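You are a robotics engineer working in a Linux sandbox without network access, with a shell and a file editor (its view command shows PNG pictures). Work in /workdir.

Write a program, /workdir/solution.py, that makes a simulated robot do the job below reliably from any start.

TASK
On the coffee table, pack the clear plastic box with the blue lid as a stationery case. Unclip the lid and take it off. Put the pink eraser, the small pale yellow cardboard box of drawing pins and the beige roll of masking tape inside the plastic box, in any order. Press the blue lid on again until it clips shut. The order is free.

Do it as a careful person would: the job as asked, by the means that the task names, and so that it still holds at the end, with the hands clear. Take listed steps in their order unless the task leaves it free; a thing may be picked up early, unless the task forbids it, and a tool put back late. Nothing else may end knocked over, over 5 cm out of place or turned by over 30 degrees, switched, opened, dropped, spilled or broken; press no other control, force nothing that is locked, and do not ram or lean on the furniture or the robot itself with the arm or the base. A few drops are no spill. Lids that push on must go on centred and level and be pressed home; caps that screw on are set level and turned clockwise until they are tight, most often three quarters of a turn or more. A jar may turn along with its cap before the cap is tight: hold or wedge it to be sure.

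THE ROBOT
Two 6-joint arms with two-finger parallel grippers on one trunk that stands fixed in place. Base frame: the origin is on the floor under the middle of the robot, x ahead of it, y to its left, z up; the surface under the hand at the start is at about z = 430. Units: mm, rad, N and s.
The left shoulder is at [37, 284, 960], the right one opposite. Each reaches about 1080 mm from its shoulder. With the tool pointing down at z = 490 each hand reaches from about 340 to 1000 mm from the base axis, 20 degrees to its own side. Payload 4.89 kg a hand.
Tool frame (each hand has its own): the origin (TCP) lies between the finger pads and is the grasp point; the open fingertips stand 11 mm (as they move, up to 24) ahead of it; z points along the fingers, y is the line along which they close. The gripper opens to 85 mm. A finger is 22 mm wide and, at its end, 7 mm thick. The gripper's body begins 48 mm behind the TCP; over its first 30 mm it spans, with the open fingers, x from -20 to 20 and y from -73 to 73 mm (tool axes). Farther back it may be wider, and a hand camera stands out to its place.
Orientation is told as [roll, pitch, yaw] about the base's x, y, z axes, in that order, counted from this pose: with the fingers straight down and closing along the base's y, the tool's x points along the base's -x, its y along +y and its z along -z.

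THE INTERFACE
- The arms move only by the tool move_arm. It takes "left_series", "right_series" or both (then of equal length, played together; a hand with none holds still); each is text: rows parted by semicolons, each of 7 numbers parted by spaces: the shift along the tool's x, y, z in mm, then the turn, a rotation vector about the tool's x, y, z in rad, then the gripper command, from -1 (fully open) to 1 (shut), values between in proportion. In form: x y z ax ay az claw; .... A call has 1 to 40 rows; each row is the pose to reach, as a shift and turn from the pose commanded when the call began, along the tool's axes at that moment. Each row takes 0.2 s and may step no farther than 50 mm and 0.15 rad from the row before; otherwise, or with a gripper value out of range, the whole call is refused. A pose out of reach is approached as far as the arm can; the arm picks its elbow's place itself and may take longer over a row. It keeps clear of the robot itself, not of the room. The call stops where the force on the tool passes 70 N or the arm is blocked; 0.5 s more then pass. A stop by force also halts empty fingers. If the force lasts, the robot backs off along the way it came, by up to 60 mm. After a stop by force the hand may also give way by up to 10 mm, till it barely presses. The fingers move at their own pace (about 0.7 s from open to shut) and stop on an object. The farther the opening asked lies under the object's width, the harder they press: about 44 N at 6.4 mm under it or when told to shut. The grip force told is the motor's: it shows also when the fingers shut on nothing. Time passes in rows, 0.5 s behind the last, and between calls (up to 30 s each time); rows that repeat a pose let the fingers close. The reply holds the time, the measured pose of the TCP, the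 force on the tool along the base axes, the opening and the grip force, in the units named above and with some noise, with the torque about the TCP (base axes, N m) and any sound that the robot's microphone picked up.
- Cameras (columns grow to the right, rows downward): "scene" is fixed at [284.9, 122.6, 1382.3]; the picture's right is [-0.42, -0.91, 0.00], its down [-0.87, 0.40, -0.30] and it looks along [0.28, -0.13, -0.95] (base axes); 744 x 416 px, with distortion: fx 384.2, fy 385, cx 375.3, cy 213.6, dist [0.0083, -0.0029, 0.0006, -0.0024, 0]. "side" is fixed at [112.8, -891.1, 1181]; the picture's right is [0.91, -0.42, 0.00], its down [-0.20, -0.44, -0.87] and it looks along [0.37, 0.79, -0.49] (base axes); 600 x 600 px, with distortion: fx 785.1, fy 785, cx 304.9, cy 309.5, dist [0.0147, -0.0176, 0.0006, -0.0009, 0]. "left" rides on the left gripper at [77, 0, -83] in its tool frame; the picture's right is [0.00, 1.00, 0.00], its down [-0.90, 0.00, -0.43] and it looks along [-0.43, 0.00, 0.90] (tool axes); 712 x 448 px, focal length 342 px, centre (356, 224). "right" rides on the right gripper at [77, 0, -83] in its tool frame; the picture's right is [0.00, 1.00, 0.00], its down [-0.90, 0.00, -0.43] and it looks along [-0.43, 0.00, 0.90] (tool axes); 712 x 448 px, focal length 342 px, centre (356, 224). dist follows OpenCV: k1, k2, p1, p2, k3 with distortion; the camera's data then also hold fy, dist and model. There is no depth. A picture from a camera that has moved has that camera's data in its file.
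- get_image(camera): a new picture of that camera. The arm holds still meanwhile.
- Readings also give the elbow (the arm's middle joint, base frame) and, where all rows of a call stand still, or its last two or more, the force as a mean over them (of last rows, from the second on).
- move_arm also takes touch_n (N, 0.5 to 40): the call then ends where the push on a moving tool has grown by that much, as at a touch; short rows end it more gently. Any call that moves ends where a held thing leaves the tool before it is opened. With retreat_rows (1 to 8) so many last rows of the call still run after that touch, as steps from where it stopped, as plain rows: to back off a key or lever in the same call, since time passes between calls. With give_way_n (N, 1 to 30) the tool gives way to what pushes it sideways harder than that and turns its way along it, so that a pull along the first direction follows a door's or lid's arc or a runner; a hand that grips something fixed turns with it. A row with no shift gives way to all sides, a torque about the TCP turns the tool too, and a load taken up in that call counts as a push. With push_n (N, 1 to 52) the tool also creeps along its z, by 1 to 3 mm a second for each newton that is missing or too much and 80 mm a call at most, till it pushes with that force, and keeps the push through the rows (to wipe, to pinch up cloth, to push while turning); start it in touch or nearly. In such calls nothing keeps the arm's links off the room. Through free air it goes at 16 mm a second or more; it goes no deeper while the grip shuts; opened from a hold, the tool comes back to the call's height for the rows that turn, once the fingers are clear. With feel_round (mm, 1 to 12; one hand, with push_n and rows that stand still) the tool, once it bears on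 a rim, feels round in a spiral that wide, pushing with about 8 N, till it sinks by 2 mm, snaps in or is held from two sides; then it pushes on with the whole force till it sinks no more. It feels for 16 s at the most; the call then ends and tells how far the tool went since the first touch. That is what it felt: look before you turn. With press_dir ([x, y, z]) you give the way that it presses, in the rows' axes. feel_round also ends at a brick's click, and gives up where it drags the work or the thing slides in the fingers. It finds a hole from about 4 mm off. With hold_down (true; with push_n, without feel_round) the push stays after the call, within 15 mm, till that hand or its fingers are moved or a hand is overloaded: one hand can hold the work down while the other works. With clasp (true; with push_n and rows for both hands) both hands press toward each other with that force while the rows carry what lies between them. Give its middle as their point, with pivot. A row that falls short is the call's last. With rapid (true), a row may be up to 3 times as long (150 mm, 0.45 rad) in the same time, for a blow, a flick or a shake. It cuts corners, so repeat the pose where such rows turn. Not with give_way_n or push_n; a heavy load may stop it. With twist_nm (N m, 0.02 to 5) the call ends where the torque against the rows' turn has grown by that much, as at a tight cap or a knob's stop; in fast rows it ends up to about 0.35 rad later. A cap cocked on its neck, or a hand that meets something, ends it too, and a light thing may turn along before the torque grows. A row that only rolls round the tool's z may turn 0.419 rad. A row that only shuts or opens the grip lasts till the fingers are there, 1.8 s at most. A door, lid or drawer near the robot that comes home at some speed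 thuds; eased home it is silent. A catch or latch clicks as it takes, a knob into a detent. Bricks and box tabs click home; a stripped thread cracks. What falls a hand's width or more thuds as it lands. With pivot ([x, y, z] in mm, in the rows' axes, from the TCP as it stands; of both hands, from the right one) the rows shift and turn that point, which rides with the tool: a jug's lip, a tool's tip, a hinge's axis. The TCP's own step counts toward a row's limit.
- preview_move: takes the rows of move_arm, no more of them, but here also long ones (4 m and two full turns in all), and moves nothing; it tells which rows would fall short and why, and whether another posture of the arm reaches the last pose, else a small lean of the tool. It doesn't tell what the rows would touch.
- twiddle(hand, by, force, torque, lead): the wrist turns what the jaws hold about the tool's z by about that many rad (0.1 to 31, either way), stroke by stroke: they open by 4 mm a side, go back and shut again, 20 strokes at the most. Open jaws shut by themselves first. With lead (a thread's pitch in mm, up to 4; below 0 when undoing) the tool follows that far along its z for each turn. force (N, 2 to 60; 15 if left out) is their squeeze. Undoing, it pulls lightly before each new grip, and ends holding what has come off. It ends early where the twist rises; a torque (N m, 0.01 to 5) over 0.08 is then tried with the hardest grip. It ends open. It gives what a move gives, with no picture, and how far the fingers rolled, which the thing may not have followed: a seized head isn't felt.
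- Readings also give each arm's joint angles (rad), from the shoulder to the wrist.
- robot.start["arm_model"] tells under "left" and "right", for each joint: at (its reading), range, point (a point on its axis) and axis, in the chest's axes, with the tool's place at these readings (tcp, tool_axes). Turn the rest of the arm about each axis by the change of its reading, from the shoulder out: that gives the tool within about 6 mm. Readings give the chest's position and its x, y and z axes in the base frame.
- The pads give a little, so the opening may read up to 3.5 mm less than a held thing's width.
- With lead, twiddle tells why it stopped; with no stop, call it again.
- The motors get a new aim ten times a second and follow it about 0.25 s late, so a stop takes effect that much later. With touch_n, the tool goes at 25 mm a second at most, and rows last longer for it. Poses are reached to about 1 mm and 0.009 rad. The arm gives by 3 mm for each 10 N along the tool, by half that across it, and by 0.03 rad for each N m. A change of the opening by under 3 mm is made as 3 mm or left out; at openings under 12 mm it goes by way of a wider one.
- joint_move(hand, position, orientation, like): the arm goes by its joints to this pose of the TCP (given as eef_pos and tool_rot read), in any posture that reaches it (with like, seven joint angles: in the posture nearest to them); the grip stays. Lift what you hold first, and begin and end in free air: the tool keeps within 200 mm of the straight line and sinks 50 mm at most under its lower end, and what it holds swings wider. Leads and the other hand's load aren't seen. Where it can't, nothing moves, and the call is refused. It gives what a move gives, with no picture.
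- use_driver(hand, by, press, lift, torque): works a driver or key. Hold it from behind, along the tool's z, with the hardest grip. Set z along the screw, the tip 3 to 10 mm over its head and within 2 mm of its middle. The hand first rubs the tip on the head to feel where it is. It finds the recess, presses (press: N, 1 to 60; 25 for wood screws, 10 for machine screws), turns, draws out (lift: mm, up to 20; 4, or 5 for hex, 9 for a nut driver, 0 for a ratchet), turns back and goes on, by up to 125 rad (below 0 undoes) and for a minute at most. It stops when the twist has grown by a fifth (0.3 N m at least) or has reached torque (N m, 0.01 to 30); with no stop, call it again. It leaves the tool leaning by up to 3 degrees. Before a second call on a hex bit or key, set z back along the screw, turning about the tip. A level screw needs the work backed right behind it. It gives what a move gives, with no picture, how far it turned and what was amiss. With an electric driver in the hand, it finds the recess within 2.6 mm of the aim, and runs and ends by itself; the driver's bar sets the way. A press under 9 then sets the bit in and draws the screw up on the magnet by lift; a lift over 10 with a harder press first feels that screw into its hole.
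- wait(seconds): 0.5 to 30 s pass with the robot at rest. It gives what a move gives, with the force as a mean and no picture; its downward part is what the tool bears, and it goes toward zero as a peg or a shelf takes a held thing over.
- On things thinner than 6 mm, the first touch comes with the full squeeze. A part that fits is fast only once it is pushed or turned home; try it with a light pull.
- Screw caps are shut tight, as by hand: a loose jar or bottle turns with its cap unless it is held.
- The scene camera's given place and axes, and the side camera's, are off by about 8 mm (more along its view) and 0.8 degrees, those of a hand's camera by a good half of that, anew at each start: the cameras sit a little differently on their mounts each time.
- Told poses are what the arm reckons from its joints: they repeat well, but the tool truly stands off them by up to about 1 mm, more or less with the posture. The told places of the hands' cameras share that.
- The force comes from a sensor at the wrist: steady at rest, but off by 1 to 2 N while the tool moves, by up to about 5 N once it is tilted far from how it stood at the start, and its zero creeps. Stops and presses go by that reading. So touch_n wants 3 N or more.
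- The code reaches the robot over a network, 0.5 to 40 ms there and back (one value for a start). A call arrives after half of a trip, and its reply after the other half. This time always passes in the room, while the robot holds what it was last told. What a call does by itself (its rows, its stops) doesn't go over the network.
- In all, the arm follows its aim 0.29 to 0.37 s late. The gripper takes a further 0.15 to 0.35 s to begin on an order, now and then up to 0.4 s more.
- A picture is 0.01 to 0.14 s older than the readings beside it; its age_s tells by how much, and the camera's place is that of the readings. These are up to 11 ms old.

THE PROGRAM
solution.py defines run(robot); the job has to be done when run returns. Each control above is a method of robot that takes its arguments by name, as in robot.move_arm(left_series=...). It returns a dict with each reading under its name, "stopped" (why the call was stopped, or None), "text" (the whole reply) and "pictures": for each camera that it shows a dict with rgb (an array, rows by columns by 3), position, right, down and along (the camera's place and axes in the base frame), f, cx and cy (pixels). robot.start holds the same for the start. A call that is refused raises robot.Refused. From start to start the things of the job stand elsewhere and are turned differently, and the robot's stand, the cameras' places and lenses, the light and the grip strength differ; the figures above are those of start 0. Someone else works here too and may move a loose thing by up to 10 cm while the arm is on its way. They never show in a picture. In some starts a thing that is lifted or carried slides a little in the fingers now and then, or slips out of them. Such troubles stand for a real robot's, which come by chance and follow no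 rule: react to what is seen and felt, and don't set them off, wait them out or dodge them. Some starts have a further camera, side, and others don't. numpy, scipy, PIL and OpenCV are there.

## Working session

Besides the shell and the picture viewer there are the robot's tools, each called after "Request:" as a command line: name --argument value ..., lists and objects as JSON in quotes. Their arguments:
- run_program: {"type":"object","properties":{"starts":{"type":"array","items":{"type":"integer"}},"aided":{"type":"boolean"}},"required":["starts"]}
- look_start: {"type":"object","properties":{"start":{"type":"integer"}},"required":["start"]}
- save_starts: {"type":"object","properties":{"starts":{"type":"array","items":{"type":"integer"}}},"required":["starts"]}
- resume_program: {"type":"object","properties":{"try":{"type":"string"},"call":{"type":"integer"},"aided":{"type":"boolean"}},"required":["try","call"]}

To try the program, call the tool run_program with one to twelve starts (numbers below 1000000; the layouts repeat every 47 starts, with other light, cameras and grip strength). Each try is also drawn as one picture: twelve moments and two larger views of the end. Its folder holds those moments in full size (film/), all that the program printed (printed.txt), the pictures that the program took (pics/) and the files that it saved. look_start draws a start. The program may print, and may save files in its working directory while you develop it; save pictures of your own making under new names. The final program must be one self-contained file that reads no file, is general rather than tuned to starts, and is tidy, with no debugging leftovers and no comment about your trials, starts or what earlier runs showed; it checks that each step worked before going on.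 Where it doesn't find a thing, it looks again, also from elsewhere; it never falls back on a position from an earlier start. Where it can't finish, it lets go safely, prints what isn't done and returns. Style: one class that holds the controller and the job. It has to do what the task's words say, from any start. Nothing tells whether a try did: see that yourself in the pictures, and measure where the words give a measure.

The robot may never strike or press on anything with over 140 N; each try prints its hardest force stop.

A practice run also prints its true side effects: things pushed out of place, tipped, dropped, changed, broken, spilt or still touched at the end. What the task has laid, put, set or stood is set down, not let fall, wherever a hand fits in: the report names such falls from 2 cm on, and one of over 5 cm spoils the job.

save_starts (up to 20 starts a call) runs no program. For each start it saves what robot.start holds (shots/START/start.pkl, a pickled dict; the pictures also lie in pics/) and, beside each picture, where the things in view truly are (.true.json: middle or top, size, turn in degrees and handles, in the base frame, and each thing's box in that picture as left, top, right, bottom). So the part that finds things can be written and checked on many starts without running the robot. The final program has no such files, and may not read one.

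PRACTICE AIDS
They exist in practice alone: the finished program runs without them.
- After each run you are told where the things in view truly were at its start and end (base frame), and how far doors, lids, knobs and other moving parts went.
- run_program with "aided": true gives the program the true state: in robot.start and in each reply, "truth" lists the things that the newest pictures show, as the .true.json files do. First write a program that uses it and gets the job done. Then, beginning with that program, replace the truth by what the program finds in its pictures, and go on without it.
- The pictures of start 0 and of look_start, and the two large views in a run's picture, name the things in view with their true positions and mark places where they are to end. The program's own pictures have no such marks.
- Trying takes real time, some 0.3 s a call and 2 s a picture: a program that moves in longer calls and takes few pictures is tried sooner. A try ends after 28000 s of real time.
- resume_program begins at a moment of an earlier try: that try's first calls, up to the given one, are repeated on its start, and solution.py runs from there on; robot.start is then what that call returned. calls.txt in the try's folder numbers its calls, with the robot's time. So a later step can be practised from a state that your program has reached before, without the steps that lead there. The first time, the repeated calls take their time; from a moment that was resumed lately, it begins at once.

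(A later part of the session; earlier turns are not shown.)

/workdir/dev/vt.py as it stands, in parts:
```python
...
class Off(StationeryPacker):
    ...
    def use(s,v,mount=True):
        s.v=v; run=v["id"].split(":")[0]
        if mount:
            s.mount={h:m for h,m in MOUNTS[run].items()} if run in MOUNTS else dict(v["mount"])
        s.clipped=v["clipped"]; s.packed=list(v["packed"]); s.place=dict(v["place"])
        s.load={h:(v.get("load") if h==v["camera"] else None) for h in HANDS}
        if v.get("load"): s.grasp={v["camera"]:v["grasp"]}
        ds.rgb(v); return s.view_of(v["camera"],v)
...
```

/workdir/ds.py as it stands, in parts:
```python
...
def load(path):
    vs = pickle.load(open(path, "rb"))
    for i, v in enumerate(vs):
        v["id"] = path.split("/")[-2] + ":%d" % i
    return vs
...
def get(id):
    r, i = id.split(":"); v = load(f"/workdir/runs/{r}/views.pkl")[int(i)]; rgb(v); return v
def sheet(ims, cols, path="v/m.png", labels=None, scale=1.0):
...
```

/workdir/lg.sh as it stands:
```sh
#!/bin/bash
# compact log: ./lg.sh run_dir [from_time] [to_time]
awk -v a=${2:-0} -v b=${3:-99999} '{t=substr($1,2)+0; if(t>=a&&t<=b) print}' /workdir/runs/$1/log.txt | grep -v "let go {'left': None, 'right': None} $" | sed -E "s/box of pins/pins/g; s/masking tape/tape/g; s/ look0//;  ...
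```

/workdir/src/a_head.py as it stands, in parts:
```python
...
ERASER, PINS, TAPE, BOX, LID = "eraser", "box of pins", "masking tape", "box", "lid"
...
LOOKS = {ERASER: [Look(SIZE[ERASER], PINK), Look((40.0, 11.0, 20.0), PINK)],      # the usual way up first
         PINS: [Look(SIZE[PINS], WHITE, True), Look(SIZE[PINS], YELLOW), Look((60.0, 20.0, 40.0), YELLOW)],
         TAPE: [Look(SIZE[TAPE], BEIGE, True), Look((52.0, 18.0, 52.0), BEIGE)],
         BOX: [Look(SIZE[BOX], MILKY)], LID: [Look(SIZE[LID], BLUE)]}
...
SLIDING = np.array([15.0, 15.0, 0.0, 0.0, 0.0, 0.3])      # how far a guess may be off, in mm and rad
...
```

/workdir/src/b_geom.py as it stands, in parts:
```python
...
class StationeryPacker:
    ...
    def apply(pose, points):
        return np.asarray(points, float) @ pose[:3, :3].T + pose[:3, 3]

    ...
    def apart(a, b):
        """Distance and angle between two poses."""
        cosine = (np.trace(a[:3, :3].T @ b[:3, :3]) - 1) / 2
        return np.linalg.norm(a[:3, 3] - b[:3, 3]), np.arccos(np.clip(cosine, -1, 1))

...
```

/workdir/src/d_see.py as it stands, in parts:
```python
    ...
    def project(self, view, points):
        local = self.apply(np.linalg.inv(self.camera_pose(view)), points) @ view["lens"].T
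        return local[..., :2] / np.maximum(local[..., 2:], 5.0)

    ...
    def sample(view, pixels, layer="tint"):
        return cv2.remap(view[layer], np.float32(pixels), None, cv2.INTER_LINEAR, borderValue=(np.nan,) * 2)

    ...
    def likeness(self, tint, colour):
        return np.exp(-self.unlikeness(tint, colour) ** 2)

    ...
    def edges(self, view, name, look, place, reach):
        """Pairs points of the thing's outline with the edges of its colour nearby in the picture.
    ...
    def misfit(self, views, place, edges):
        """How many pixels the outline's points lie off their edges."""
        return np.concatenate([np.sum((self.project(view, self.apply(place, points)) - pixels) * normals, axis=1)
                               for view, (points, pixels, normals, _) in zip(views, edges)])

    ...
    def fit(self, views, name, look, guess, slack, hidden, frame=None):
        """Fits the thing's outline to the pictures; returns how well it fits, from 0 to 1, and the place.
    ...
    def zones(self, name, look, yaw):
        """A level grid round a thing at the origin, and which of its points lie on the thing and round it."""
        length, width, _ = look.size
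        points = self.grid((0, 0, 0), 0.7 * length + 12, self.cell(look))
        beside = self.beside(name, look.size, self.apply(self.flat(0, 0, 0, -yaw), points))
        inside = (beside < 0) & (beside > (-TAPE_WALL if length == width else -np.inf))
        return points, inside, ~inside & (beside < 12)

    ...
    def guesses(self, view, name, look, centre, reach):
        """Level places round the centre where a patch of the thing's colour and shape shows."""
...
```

Request:
run_program --starts '[60,61,62,63,64,65,66,67,68,69,70,71]'

```text
start 60: the program ran to its end; ended at 379 s after 233 calls; force stops 0; side effects: none; picture: runs/030_start60/film.png
truly, at the start (base frame, mm): food box middle [779.0, -55.0, 460.0], turned -135.0 degrees; pink eraser middle [866.0, -272.0, 435.0], turned 58.0 degrees; drawing pin box middle [391.0, -25.0, 440.0], turned 120.0 degrees; masking tape roll middle [506.0, 87.0, 439.0], turned 137.0 degrees; lid middle [779.0, -55.0, 489.0], turned -135.0 degrees
truly, at the end (base frame, mm): food box middle [768.0, -61.0, 460.0], turned -135.0 degrees; pink eraser middle [802.0, -27.0, 439.0], turned 135.0 degrees; drawing pin box middle [779.0, -51.0, 444.0], turned 135.0 degrees; masking tape roll middle [737.0, -92.0, 443.0], turned 52.0 degrees
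truly, parts that move: sofa-side table leaf turns from 0 (shut) to 90 (open) degrees: -0 at the start, -0 to -0 on the way, -0 at the end; hearth-side table leaf turns from 0 (shut) to 90 (open) degrees: -0 at the start, -0 to -0 on the way, -0 at the end
Trying again: the eraser has moved.

start 61: the program ran to its end; ended at 1257 s after 828 calls; force stops 0; side effects: none; picture: runs/030_start61/film.png
truly, at the start (base frame, mm): food box middle [683.0, 41.0, 460.0], turned -135.0 degrees; pink eraser middle [615.0, -88.0, 435.0], turned 41.0 degrees; drawing pin box middle [578.0, 129.0, 440.0], turned -60.0 degrees; masking tape roll middle [777.0, 264.0, 439.0], turned 96.0 degrees; lid middle [683.0, 41.0, 489.0], turned -135.0 degrees; tied bunch of tulips middle [979.0, -215.0, 678.0], turned -135.0 degrees
truly, at the end (base frame, mm): food box middle [683.0, 41.0, 460.0], turned -135.0 degrees; pink eraser middle [615.0, -88.0, 435.0], turned 41.0 degrees; drawing pin box middle [578.0, 129.0, 440.0], turned -60.0 degrees; masking tape roll middle [777.0, 264.0, 439.0], turned 96.0 degrees
truly, parts that move: hearth-side table leaf turns from 0 (shut) to 90 (open) degrees: -0 at the start, -0 to -0 on the way, -0 at the end; sofa-side table leaf turns from 0 (shut) to 90 (open) degrees: -0 at the start, -0 to -0 on the way, -0 at the end; hearth-side leaf support slides from 0 (shut) to 150 (open) mm: 0 at the start, 0 to 0 on the way, 0 at the end; sofa-side leaf support slides from 0 (shut) to 150 (open) mm: 0 at the start, 0 to 0 on the way, 0 at the end
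Trying again: the lid is nowhere to be seen.
Trying again: the lid is nowhere to be seen.
Trying again: the lid is nowhere to be seen.
Trying again: the lid is nowhere to be seen.
Trying again: the lid is nowhere to be seen.
Trying again: the lid is nowhere to be seen.
Trying again: the lid is nowhere to be seen.
Trying again: the lid is nowhere to be seen.
Giving up: the lid is nowhere to be seen. Not done: find the things, take the lid off, pack the masking tape, pack the eraser, pack the box of pins, clip the lid on, put the box back.

start 62: the program ran to its end; ended at 1393 s after 928 calls; force stops 0; side effects: none; picture: runs/030_start62/film.png
truly, at the start (base frame, mm): food box middle [693.0, 31.0, 460.0], turned -135.0 degrees; pink eraser middle [716.0, -314.0, 435.0], turned -20.0 degrees; drawing pin box middle [388.0, -18.0, 440.0], turned -150.0 degrees; masking tape roll middle [779.0, 202.0, 439.0], turned 54.0 degrees; lid middle [693.0, 31.0, 489.0], turned -135.0 degrees; tied bunch of tulips middle [989.0, -225.0, 678.0], turned -135.0 degrees
truly, at the end (base frame, mm): food box middle [693.0, 31.0, 460.0], turned -135.0 degrees; pink eraser middle [716.0, -314.0, 435.0], turned -20.0 degrees; drawing pin box middle [388.0, -18.0, 440.0], turned -150.0 degrees; masking tape roll middle [779.0, 202.0, 439.0], turned 54.0 degrees
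truly, parts that move: sofa-side leaf support slides from 0 (shut) to 150 (open) mm: 0 at the start, 0 to 0 on the way, 0 at the end; hearth-side table leaf turns from 0 (shut) to 90 (open) degrees: -0 at the start, -0 to -0 on the way, -0 at the end; sofa-side table leaf turns from 0 (shut) to 90 (open) degrees: -0 at the start, -0 to -0 on the way, -0 at the end; hearth-side leaf support slides from 0 (shut) to 150 (open) mm: 0 at the start, 0 to 0 on the way, 0 at the end
Trying again: the lid is nowhere to be seen.
Trying again: the lid is nowhere to be seen.
Trying again: the lid is nowhere to be seen.
Trying again: the lid is nowhere to be seen.
Trying again: the lid is nowhere to be seen.
Trying again: the lid is nowhere to be seen.
Trying again: the lid is nowhere to be seen.
Trying again: the lid is nowhere to be seen.
Giving up: the lid is nowhere to be seen. Not done: find the things, take the lid off, pack the masking tape, pack the eraser, pack the box of pins, clip the lid on, put the box back.

start 63: the program ran to its end; ended at 347 s after 223 calls; force stops 0; side effects: none; picture: runs/030_start63/film.png
truly, at the start (base frame, mm): food box middle [642.0, 82.0, 460.0], turned -135.0 degrees; pink eraser middle [724.0, -80.0, 435.0], turned -80.0 degrees; food box top [642.0, 82.0, 434.0], turned -135.0 degrees; drawing pin box middle [480.0, -87.0, 440.0], turned 142.0 degrees; masking tape roll middle [719.0, 253.0, 439.0], turned 50.0 degrees; tied bunch of tulips middle [938.0, -174.0, 678.0], turned -135.0 degrees; glass jar with ribbon middle [938.0, -174.0, 521.0], turned -160.0 degrees; frosted candle glass middle [863.0, -220.0, 472.0], turned -135.0 degrees; round silver tray middle [973.0, -181.0, 441.0], turned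 -135.0 degrees; lid middle [642.0, 82.0, 489.0], turned -135.0 degrees; marble coaster middle [1051.0, -138.0, 462.0], turned -103.0 degrees; marble coaster middle [1051.0, -138.0, 454.0], turned -107.0 degrees; marble coaster middle [1051.0, -138.0, 446.0], turned -111.0 degrees; marble coaster middle [1051.0, -138.0, 438.0], turned -115.0 degrees
truly, at the end (base frame, mm): food box middle [631.0, 79.0, 460.0], turned -135.0 degrees; pink eraser middle [666.0, 114.0, 439.0], turned -45.0 degrees; food box top [631.0, 79.0, 434.0], turned -135.0 degrees; drawing pin box middle [642.0, 90.0, 444.0], turned 135.0 degrees; masking tape roll middle [600.0, 49.0, 443.0], turned 22.0 degrees
truly, parts that move: hearth-side table leaf turns from 0 (shut) to 90 (open) degrees: -0 at the start, -0 to -0 on the way, -0 at the end; sofa-side table leaf turns from 0 (shut) to 90 (open) degrees: -0 at the start, -0 to -0 on the way, -0 at the end
Trying again: the lid slipped out of the fingers.

start 64: the program ran to its end; ended at 351 s after 227 calls; force stops 0; side effects: none; picture: runs/030_start64/film.png
truly, at the start (base frame, mm): food box middle [653.0, 72.0, 460.0], turned -135.0 degrees; pink eraser middle [578.0, -102.0, 435.0], turned 79.0 degrees; drawing pin box middle [483.0, 110.0, 440.0], turned 139.0 degrees; masking tape roll middle [578.0, 154.0, 439.0], turned -168.0 degrees; lid middle [653.0, 72.0, 489.0], turned -135.0 degrees; tied bunch of tulips middle [948.0, -185.0, 678.0], turned -135.0 degrees; frosted candle glass middle [874.0, -230.0, 472.0], turned -135.0 degrees; glass jar with ribbon middle [948.0, -184.0, 521.0], turned -160.0 degrees
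truly, at the end (base frame, mm): food box middle [648.0, 59.0, 460.0], turned -135.0 degrees; pink eraser middle [681.0, 93.0, 439.0], turned 135.0 degrees; drawing pin box middle [659.0, 70.0, 444.0], turned 135.0 degrees; masking tape roll middle [616.0, 29.0, 443.0], turned -171.0 degrees
truly, parts that move: hearth-side table leaf turns from 0 (shut) to 90 (open) degrees: -0 at the start, -0 to -0 on the way, -0 at the end; sofa-side table leaf turns from 0 (shut) to 90 (open) degrees: -0 at the start, -0 to -0 on the way, -0 at the end
Trying again: the masking tape is no longer where it was.

start 65: the program ran to its end; ended at 400 s after 235 calls; force stops 0; side effects: none; picture: runs/030_start65/film.png
truly, at the start (base frame, mm): food box middle [757.0, 49.0, 460.0], turned -135.0 degrees; pink eraser middle [890.0, -43.0, 435.0], turned 162.0 degrees; drawing pin box middle [617.0, 204.0, 440.0], turned 48.0 degrees; masking tape roll middle [518.0, 194.0, 439.0], turned -34.0 degrees; lid middle [757.0, 49.0, 489.0], turned -135.0 degrees
truly, at the end (base frame, mm): food box middle [746.0, 46.0, 460.0], turned -136.0 degrees; pink eraser middle [781.0, 79.0, 439.0], turned 134.0 degrees; drawing pin box middle [756.0, 57.0, 444.0], turned -46.0 degrees; masking tape roll middle [713.0, 17.0, 443.0], turned -129.0 degrees
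truly, parts that move: sofa-side leaf support slides from 0 (shut) to 150 (open) mm: 0 at the start, 0 to 0 on the way, 0 at the end; sofa-side table leaf turns from 0 (shut) to 90 (open) degrees: -0 at the start, -0 to -0 on the way, -0 at the end; hearth-side table leaf turns from 0 (shut) to 90 (open) degrees: -0 at the start, -0 to -0 on the way, -0 at the end

start 66: the program ran to its end; ended at 372 s after 228 calls; force stops 0; side effects: none; picture: runs/030_start66/film.png
truly, at the start (base frame, mm): food box middle [742.0, -18.0, 460.0], turned -135.0 degrees; pink eraser middle [716.0, -248.0, 435.0], turned -179.0 degrees; drawing pin box middle [548.0, 59.0, 440.0], turned 57.0 degrees; masking tape roll middle [668.0, 361.0, 439.0], turned 79.0 degrees; lid middle [742.0, -18.0, 489.0], turned -135.0 degrees; frosted candle glass middle [963.0, -319.0, 472.0], turned -135.0 degrees; tied bunch of tulips middle [1038.0, -274.0, 678.0], turned -135.0 degrees; hearth-side table leaf middle [629.0, -319.0, 298.0], turned to -0.0 degrees (shut 0.0, open 90.0); glass jar with ribbon middle [1037.0, -273.0, 521.0], turned -160.0 degrees
truly, at the end (base frame, mm): food box middle [734.0, -23.0, 460.0], turned -134.0 degrees; pink eraser middle [768.0, 12.0, 439.0], turned 136.0 degrees; drawing pin box middle [745.0, -13.0, 444.0], turned 136.0 degrees; masking tape roll middle [702.0, -53.0, 443.0], turned 23.0 degrees
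truly, parts that move: hearth-side table leaf turns from 0 (shut) to 90 (open) degrees: -0 at the start, -0 to -0 on the way, -0 at the end; sofa-side table leaf turns from 0 (shut) to 90 (open) degrees: -0 at the start, -0 to -0 on the way, -0 at the end
Trying again: the eraser is no longer where it was.

start 67: the program ran to its end; ended at 372 s after 235 calls; force stops 0; side effects: none; picture: runs/030_start67/film.png
truly, at the start (base frame, mm): food box middle [689.0, 35.0, 460.0], turned -135.0 degrees; pink eraser middle [761.0, -345.0, 435.0], turned 175.0 degrees; drawing pin box middle [442.0, 104.0, 440.0], turned -139.0 degrees; masking tape roll middle [734.0, 233.0, 439.0], turned 72.0 degrees; tied bunch of tulips middle [984.0, -221.0, 678.0], turned -135.0 degrees; frosted candle glass middle [910.0, -266.0, 472.0], turned -135.0 degrees; lid middle [689.0, 35.0, 489.0], turned -135.0 degrees; glass jar with ribbon middle [984.0, -220.0, 521.0], turned -160.0 degrees
truly, at the end (base frame, mm): food box middle [680.0, 32.0, 460.0], turned -134.0 degrees; pink eraser middle [714.0, 66.0, 439.0], turned 135.0 degrees; drawing pin box middle [691.0, 42.0, 444.0], turned 136.0 degrees; masking tape roll middle [648.0, 2.0, 443.0], turned -24.0 degrees
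truly, parts that move: hearth-side table leaf turns from 0 (shut) to 90 (open) degrees: -0 at the start, -0 to -0 on the way, -0 at the end; sofa-side table leaf turns from 0 (shut) to 90 (open) degrees: -0 at the start, -0 to -0 on the way, -0 at the end
Trying again: the masking tape slipped out of the fingers.

start 68: the program ran to its end; ended at 1448 s after 894 calls; force stops 0; side effects: none; picture: runs/030_start68/film.png
truly, at the start (base frame, mm): food box middle [644.0, 80.0, 460.0], turned -135.0 degrees; pink eraser middle [481.0, -68.0, 435.0], turned 46.0 degrees; drawing pin box middle [416.0, 97.0, 440.0], turned 85.0 degrees; masking tape roll middle [526.0, 154.0, 439.0], turned -13.0 degrees; tied bunch of tulips middle [940.0, -176.0, 678.0], turned -135.0 degrees; frosted candle glass middle [866.0, -222.0, 472.0], turned -135.0 degrees; glass jar with ribbon middle [940.0, -176.0, 521.0], turned -160.0 degrees; lid middle [644.0, 80.0, 489.0], turned -135.0 degrees; round silver tray middle [975.0, -183.0, 441.0], turned -135.0 degrees
truly, at the end (base frame, mm): food box middle [644.0, 80.0, 460.0], turned -135.0 degrees; pink eraser middle [481.0, -68.0, 435.0], turned 46.0 degrees; drawing pin box middle [416.0, 97.0, 440.0], turned 85.0 degrees; masking tape roll middle [526.0, 154.0, 439.0], turned -13.0 degrees
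truly, parts that move: hearth-side table leaf turns from 0 (shut) to 90 (open) degrees: -0 at the start, -0 to -0 on the way, -0 at the end; sofa-side table leaf turns from 0 (shut) to 90 (open) degrees: -0 at the start, -0 to -0 on the way, -0 at the end; hearth-side leaf support slides from 0 (shut) to 150 (open) mm: 0 at the start, 0 to 0 on the way, 0 at the end
Trying again: the lid is nowhere to be seen.
Trying again: the lid is nowhere to be seen.
Trying again: the lid is nowhere to be seen.
Trying again: the lid is nowhere to be seen.
Trying again: the lid is nowhere to be seen.
Trying again: the lid is nowhere to be seen.
Trying again: the lid is nowhere to be seen.
Trying again: the lid is nowhere to be seen.
Giving up: the lid is nowhere to be seen. Not done: find the things, take the lid off, pack the masking tape, pack the eraser, pack the box of pins, clip the lid on, put the box back.

start 69: the program ran to its end; ended at 361 s after 237 calls; force stops 0; side effects: none; picture: runs/030_start69/film.png
truly, at the start (base frame, mm): food box middle [648.0, 76.0, 460.0], turned -135.0 degrees; pink eraser middle [837.0, -10.0, 435.0], turned 83.0 degrees; drawing pin box middle [515.0, -47.0, 440.0], turned -124.0 degrees; masking tape roll middle [690.0, 356.0, 439.0], turned -34.0 degrees; tied bunch of tulips middle [944.0, -180.0, 678.0], turned -135.0 degrees; glass jar with ribbon middle [944.0, -180.0, 521.0], turned -160.0 degrees; lid middle [648.0, 76.0, 489.0], turned -135.0 degrees; frosted candle glass middle [870.0, -226.0, 472.0], turned -135.0 degrees; round silver tray middle [979.0, -187.0, 441.0], turned -135.0 degrees
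truly, at the end (base frame, mm): food box middle [638.0, 73.0, 460.0], turned -135.0 degrees; pink eraser middle [672.0, 109.0, 439.0], turned 135.0 degrees; drawing pin box middle [649.0, 83.0, 444.0], turned -44.0 degrees; masking tape roll middle [606.0, 44.0, 443.0], turned -98.0 degrees
truly, parts that move: sofa-side table leaf turns from 0 (shut) to 90 (open) degrees: -0 at the start, -0 to -0 on the way, -0 at the end; hearth-side table leaf turns from 0 (shut) to 90 (open) degrees: -0 at the start, -0 to -0 on the way, -0 at the end

start 70: the program ran to its end; ended at 380 s after 236 calls; force stops 0; side effects: none; picture: runs/030_start70/film.png
truly, at the start (base frame, mm): food box middle [691.0, 104.0, 460.0], turned -135.0 degrees; pink eraser middle [678.0, -248.0, 435.0], turned 30.0 degrees; drawing pin box middle [460.0, 45.0, 440.0], turned -83.0 degrees; masking tape roll middle [673.0, 259.0, 439.0], turned -55.0 degrees; tied bunch of tulips middle [987.0, -152.0, 678.0], turned -135.0 degrees; frosted candle glass middle [912.0, -198.0, 472.0], turned -135.0 degrees; hearth-side leaf support middle [805.0, -214.0, 395.0], slid to 0.0 (shut 0.0, open 150.0); lid middle [691.0, 104.0, 489.0], turned -135.0 degrees; glass jar with ribbon middle [986.0, -152.0, 521.0], turned -160.0 degrees; hearth-side table leaf middle [699.0, -319.0, 298.0], turned to -0.0 degrees (shut 0.0, open 90.0); round silver tray middle [1022.0, -159.0, 441.0], turned -135.0 degrees
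truly, at the end (base frame, mm): food box middle [682.0, 102.0, 460.0], turned -134.0 degrees; pink eraser middle [718.0, 136.0, 439.0], turned 136.0 degrees; drawing pin box middle [692.0, 113.0, 444.0], turned -44.0 degrees; masking tape roll middle [652.0, 70.0, 443.0], turned -83.0 degrees
truly, parts that move: hearth-side leaf support slides from 0 (shut) to 150 (open) mm: 0 at the start, 0 to 0 on the way, 0 at the end; hearth-side table leaf turns from 0 (shut) to 90 (open) degrees: -0 at the start, -0 to -0 on the way, -0 at the end; sofa-side table leaf turns from 0 (shut) to 90 (open) degrees: -0 at the start, -0 to -0 on the way, -0 at the end
Trying again: the box of pins slipped out of the fingers.

start 71: the program ran to its end; ended at 402 s after 243 calls; force stops 0; side effects: none; picture: runs/030_start71/film.png
truly, at the start (base frame, mm): food box middle [742.0, 35.0, 460.0], turned -135.0 degrees; pink eraser middle [671.0, -101.0, 435.0], turned 30.0 degrees; drawing pin box middle [532.0, 84.0, 440.0], turned -74.0 degrees; masking tape roll middle [623.0, -25.0, 439.0], turned -151.0 degrees; lid middle [742.0, 35.0, 489.0], turned -135.0 degrees
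truly, at the end (base frame, mm): food box middle [796.0, -34.0, 460.0], turned -133.0 degrees; pink eraser middle [828.0, 3.0, 439.0], turned 137.0 degrees; food box top [796.0, -34.0, 434.0], turned -133.0 degrees; drawing pin box middle [807.0, -23.0, 444.0], turned -43.0 degrees; masking tape roll middle [710.0, 3.0, 439.0], turned 143.0 degrees
truly, parts that move: sofa-side table leaf turns from 0 (shut) to 90 (open) degrees: -0 at the start, -0 to -0 on the way, -0 at the end; hearth-side table leaf turns from 0 (shut) to 90 (open) degrees: -0 at the start, -0 to -0 on the way, -0 at the end
Trying again: the masking tape slipped out of the fingers.
Trying again: the box is no longer where it was.
```

```bash
cd /workdir && ./lg.sh 030_start61 | head -14; ./lg.sh 030_start68 | head -9; echo; ./lg.sh 030_start71 | awk '/STEP pack tape/{p=1} /STEP shut/{p=0} p' | head -48; cat > /tmp/y.py <<'E'
import ds
ids=["030_start61:0","030_start61:3","030_start62:3","030_start68:3"]
ds.sheet([ds.get(i)["rgb"] for i in ids],2,labels=ids,scale=0.8)
E
python /tmp/y.py
```

```text
t0 STEP survey
t3 spot lid v0 survey [0.83] [673.8 42.2 498. ] 
t3 spot tape v0 survey [0.72] [766.6 262.9 448. ] 
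t3 spot eraser v0 survey [0.9] [608.1 -84.4 441. ] 
t3 spot pins v0 survey [0.98] [570. 130. 450.] 
t13 spot lid v3 inspect [] MISSED
t16 spot lid v4 search [] MISSED
t25 spot lid v6 search [] MISSED
t25 spot lid v- search [] MISSED
t28 spot lid v7 search [] MISSED
t31 spot lid v8 search [] MISSED
t35 spot lid v9 search [] MISSED
t39 spot lid v10 search [] MISSED
t42 spot lid v11 search [] MISSED
t0 STEP survey
t3 spot lid v0 survey [0.93] [647.3 77. 498. ] 
t3 spot tape v0 survey [1.0] [529.6 149.4 448. ] 
t3 spot eraser v0 survey [0.96] [485.9 -71. 441. ] 
t3 spot pins v0 survey [0.98] [421.2 92.4 450. ] 
t13 spot lid v3 inspect [] MISSED
t15 spot lid v4 search [] MISSED
t24 spot lid v6 search [] MISSED
t24 spot lid v- search [] MISSED

t130 STEP pack tape
t141 spot tape v20 confirm [0.92, 0.92] [622.1 -24.9 448. ] 
t144 spot tape v21 confirm [0.96, 0.96] [622. -25.1 448. ] 
t149 grip right tape gap 52.2 19.9
t154 stopped in row 19 (right hand): the held thing left the tool
t154 let go {'left': None, 'right': 'tape'} the tape slipped out of the fingers
t160 spot tape v22 search [0.84] [728.1 22.6 452. ] 
t162 spot tape v23 search [0.91] [727.8 22.5 452. ] 
t174 STEP pack eraser
t182 spot eraser v24 confirm [0.92, 0.92] [670.5 -101.4 441. ] 
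t184 spot eraser v25 confirm [0.83, 0.83] [670.6 -101.5 441. ] 
t189 grip right eraser gap 19.2 8.0
t194 spot box v26 hover [] MISSED
t197 spot box v27 hover [] MISSED
t197 let go {'left': None, 'right': 'eraser'} the box is no longer where it was
t197 set down eraser [0. 30.]
t217 touch in set_down right left 4.2 [721.7 56.9 460.3]
t223 spot box v28 search [0.97] [802.7 -32.7 491. ] 
t226 spot box v29 search [0.99] [802.5 -33.2 491. ] 
t234 spot eraser v30 confirm [0.89, 0.89] [720.9 56.5 441. ] 
t237 spot eraser v31 confirm [0.85, 0.85] [721.5 56.4 441. ] 
t242 grip right eraser gap 19.2 8.1
t248 spot box v32 hover [0.8] [801.5 -33.2 491. ] 
t255 touch in put_in right left 1.3 [828.4 -3.9 462.2]
t261 spot box v33 put_in [0.98, 0.98] [801.8 -33.2 491. ] 
t261 spot eraser v33 put_in [0.95] [833.9 3.3 445. ] 
t261 STEP pack pins
t270 spot pins v34 confirm [0.98, 0.98] [533. 85.4 450. ] 
t272 spot pins v35 confirm [0.98, 0.98] [532.9 85.7 450. ] 
t277 grip left pins gap 39.6 7.7
t283 spot box v36 hover [0.96, 0.67] [803. -32.5 491. ] 
t289 touch in put_in left left 5.1 [814.4 -21.6 468.3]
t295 spot box v37 put_in [0.98, 0.98] [803.2 -32.5 491. ] 
t295 spot pins v37 put_in [0.86, 0.86] [814.7 -21. 454. ] 
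```

View /workdir/v/m.png

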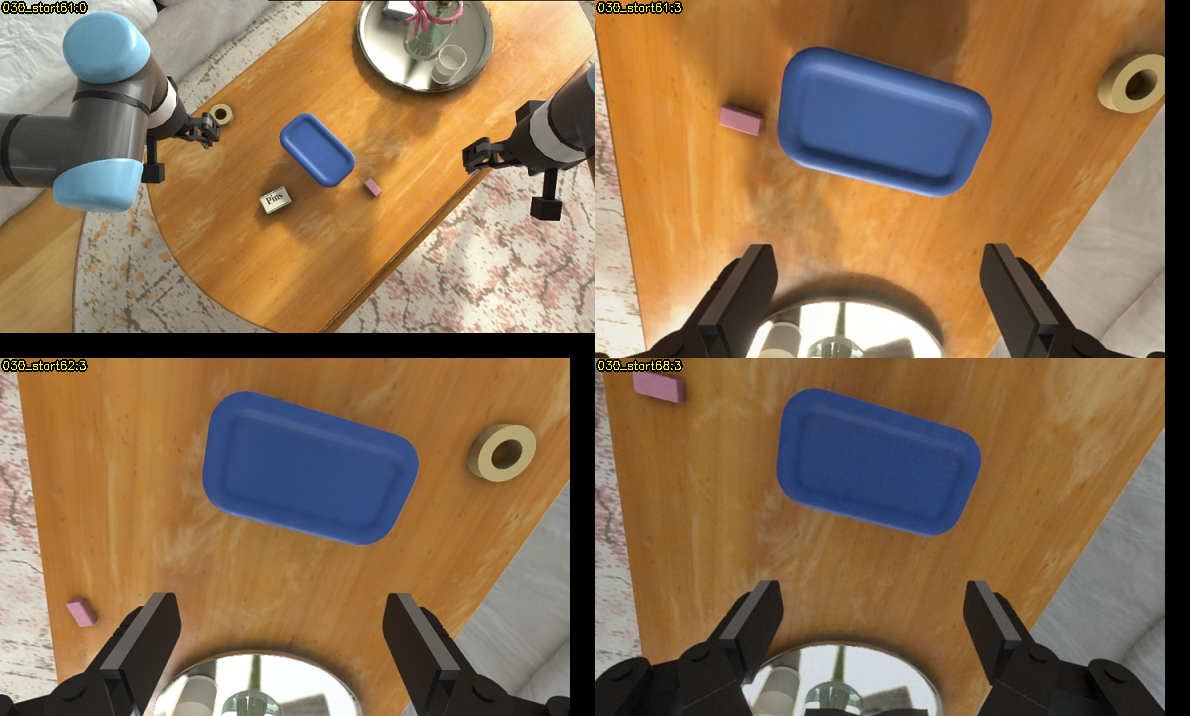

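```bash
cd /workdir && cat > /tmp/y.py <<'E'
exec(open('/workdir/dev/vt.py').read())
j=Off()
for s in range(60,72):
    al=ds.load(f"runs/030_start{s}/views.pkl"); v=al[3]
    b=v["place"].get(BOX); 
    print(s,"tray at v3",v["tray"],"later",al[-1]["tray"],"expected",j.apply(b,(48,-420,0))[:2], v["stack"][:3])
E
python /tmp/y.py
cat > /tmp/y.py <<'E'
import ds
ids=["030_start71:%d"%i for i in (21,22,23,26,27,28)]
ds.sheet([ds.get(i)["rgb"] for i in ids],3,labels=ids,scale=0.6)
E
python /tmp/y.py
```

```text
60 tray at v3 [1114. -312.] later [1114. -312.] expected [1113.4 -320.1] ['view_from', 'look_at', 'inspect:lid']
61 tray at v3 [1010. -216.] later [ 998. -212.] expected [1003.3 -222.6] ['view_from', 'look_at', 'inspect:lid']
62 tray at v3 [1014. -248.] later [1002. -248.] expected [1011.9 -248.3] ['view_from', 'look_at', 'inspect:lid']
63 tray at v3 [ 974. -180.] later [ 970. -180.] expected [ 967.3 -194. ] ['view_from', 'look_at', 'inspect:lid']
64 tray at v3 [ 982. -200.] later [ 982. -188.] expected [ 976.  -204.1] ['view_from', 'look_at', 'inspect:lid']
65 tray at v3 [1082. -212.] later [1086. -212.] expected [1078.4 -208.5] ['view_from', 'look_at', 'inspect:lid']
66 tray at v3 [1058. -272.] later [1074. -272.] expected [1064.6 -279.3] ['view_from', 'look_at', 'inspect:lid']
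67 tray at v3 [1014. -224.] later [1018. -224.] expected [1015.2 -226.7] ['view_from', 'look_at', 'inspect:lid']
68 tray at v3 [ 978. -184.] later [ 978. -184.] expected [ 975.7 -189.2] ['view_from', 'look_at', 'inspect:lid']
69 tray at v3 [ 978. -188.] later [ 978. -184.] expected [ 989.7 -191. ] ['view_from', 'look_at', 'inspect:lid']
70 tray at v3 [1022. -148.] later [1018. -140.] expected [1030.4 -154.2] ['view_from', 'look_at', 'inspect:lid']
71 tray at v3 [1070. -228.] later [1070. -224.] expected [1071.9 -229.9] ['view_from', 'look_at', 'inspect:lid']
```

View /workdir/v/m.png

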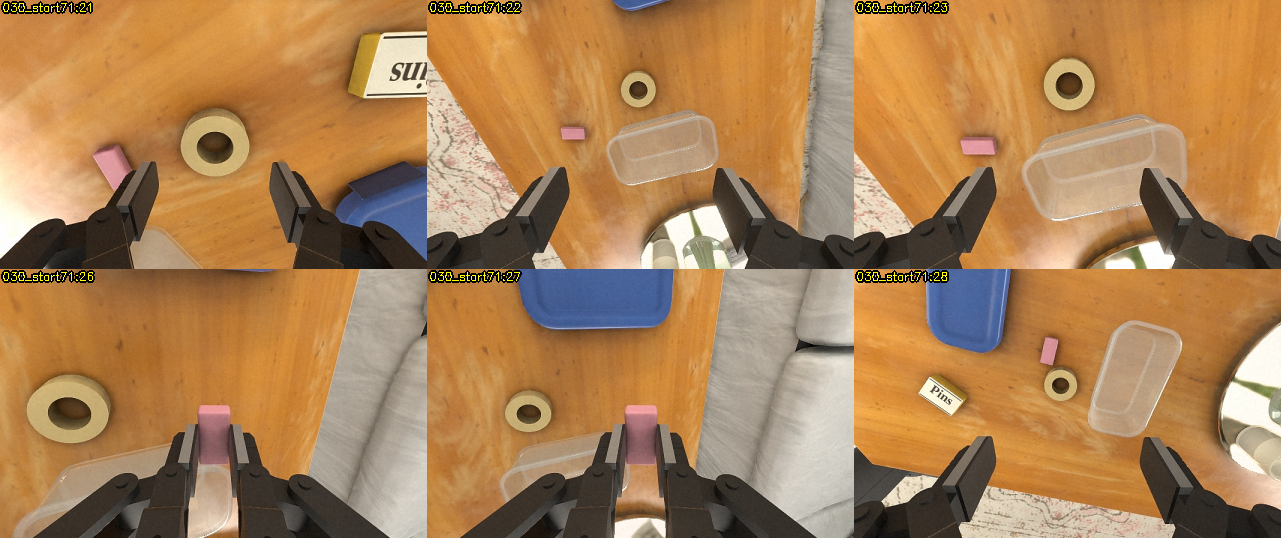

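```bash
cd /workdir && cat > /tmp/y.py <<'E'
exec(open('/workdir/dev/vt.py').read())
j=Off()
for id in ["030_start61:3","030_start61:4","030_start62:3","030_start68:3","030_start69:3","030_start63:3","030_start60:3"]:
    v=ds.get(id); view=j.use(v); j.lost=set(v["lost"]); j.tray=v["tray"]; look=LOOKS[LID][0]
    g=v["place"][LID]
    sc,p=j.fit([view],LID,look,g,SLIDING,0.55)
    pts,ins,ar=j.zones(LID,look,0.0); t=j.sample(view,j.project(view,j.apply(p,pts)))
    e=j.edges(view,LID,look,p,6); m=j.misfit([view],p,[e])
    print(id,v["camera"],"score %.2f"%sc,"moved %.1f"%j.apart(g,p)[0],"like %.2f"%np.nanmean(j.likeness(t[ins],look.colour)),np.nanmedian(t[ins],axis=0).round(2).tolist(),len(e[0]),"misfit",np.percentile(m,[10,50,90]),[ "%.2f"%j.fit([view],LID,look,q,SLIDING,0.15)[0] for q in j.guesses(view,LID,look,g[:3,3],125.)],"eye",view["told"][2,3].round())
E
python /tmp/y.py
```

```text
030_start61:3 left score 0.44 moved 11.8 like 0.98 [1.3700000047683716, 1.1299999952316284] 96 misfit [-6.9 -2.1  0.1] ['0.43', '0.00', '0.00'] eye 722.0
030_start61:4 left score 0.47 moved 12.4 like 0.97 [1.350000023841858, 1.1100000143051147] 96 misfit [-4.3 -1.9 -0. ] ['0.47', '0.00', '0.00', '0.00'] eye 752.0
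030_start62:3 left score 0.48 moved 18.1 like 0.97 [1.3899999856948853, 1.1299999952316284] 96 misfit [-4.7 -2.1 -0.1] ['0.48', '0.00', '0.00'] eye 723.0
030_start68:3 left score 0.38 moved 1.5 like 0.87 [1.3799999952316284, 1.1399999856948853] 94 misfit [-0.1  3.6  7. ] ['0.39', '0.00', '0.00'] eye 723.0
030_start69:3 left score 0.48 moved 18.3 like 0.96 [1.3700000047683716, 1.149999976158142] 96 misfit [-4.3 -2.3 -0.1] ['0.48', '0.00', '0.00'] eye 723.0
030_start63:3 left score 0.95 moved 15.7 like 0.93 [1.4500000476837158, 1.1699999570846558] 96 misfit [-0.1  0.1  0.8] ['0.94', '0.00', '0.00', '0.00'] eye 722.0
030_start60:3 right score 0.83 moved 5.9 like 0.90 [1.4199999570846558, 1.149999976158142] 80 misfit [-0.   0.7  2. ] ['0.81', '0.00', '0.00'] eye 722.0
```

```bash
cd /workdir && for s in 60 63 64 65 66 67 69 70 71; do grep calibrated runs/030_start$s/log.txt | sed -E "s/\['.*'\]//; s/ +/ /g"; done; for s in 60 63 64 65 66 67 69 70 71; do echo -n "$s: "; grep -E "MISSED" runs/030_start$s/log.txt | sed -E 's/spot //; s/ \[\] MISSED//; s/masking tape/tape/; s/box of pins/pins/; s/ +/ /g' | tr '\n' ';'; echo; done; cat runs/030_start*/log.txt | grep " spot " | grep -v MISSED | sed -E 's/masking tape/tape/; s/box of pins/pins/' | awk '{s=$6; gsub(/[\[\],]/,"",s); split($5,a,":"); k=$3" "a[1]; n[k]++; if(!(k in m)||s<m[k]) m[k]=s} END{for(k in n) print k,n[k],m[k]}' | sort | tr '\n' ';'
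```

```text
t69 calibrated [ 3.6 -4.7 -1.7 -1.7 8.5 -0.3] [-0.1 0.2 -3.6 -1.4 -0.2 2.5] 
t66 calibrated [-2.2 -2.6 -2.5 9. -3.3 -0.8] [-3.2 -3.8 -2.9 -8.9 -0.1 -2.7] 
t68 calibrated [ 2.1 2.4 -3.1 1.8 -5.3 1.1] [ -0.9 -4.3 -4.8 0.9 -12.3 1.5] 
t69 calibrated [ 1.3 -1.7 -0.5 -1. -2.2 5.1] [-0.1 -2.3 -5. -7.2 -2.3 -0.9] 
t67 calibrated [-0.7 -1.6 -0.4 -6.5 -4.5 1.3] [ 3.9 -1.1 2.5 -6.2 -0.4 -4.2] 
t68 calibrated [ -4.6 -0.8 7.7 -10.7 -7.3 -11.5] [-4.6 0.3 -0.5 -8.9 -5.3 -1.6] 
t91 calibrated [ 0.1 1.9 5.9 -6.1 -2.9 6.6] [ 0.2 0.3 -1. -3.1 -4.5 5.9] 
t68 calibrated [-5.9 1.4 1.5 -4.9 -6.9 1.5] [ 0.4 2.6 -7.7 -8.5 1.1 11.3] 
t68 calibrated [-1.2 2.5 0.8 -1.1 -3.1 -6.9] [ 0. 2.3 -0.7 2.6 -4.6 -4.1] 
60: 
63: 
64: t141 tape v21 confirm:masking tape;
65: 
66: t200 eraser v25 confirm:eraser;t270 pins v35 put_in;
67: t68 eraser v13 survey;
69: t13 lid v3 inspect:lid;t18 lid v5 search:lid;t29 lid v8 search:lid;t35 lid v9 search:lid;t262 pins v39 put_in;
70: t68 eraser v13 survey;
71: t194 box v26 hover;t197 box v27 hover;
box hover 35 0.8;box put_in 26 0.66;box search 2 0.97;eraser confirm 26 0.79;eraser inspect 2 0.8;eraser put_in 9 0.62;eraser search 2 0.9;eraser survey 40 0.7;lid confirm 54 0.73;lid inspect 43 0.46;lid search 36 0.6;lid survey 33 0.74;pins confirm 20 of;pins put_in 7 0.49;pins search 2 of;pins survey 42 0.8;tape confirm 21 tape;tape put_in 8 0.44;tape search 6 tape;tape survey 42 0.72;
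```

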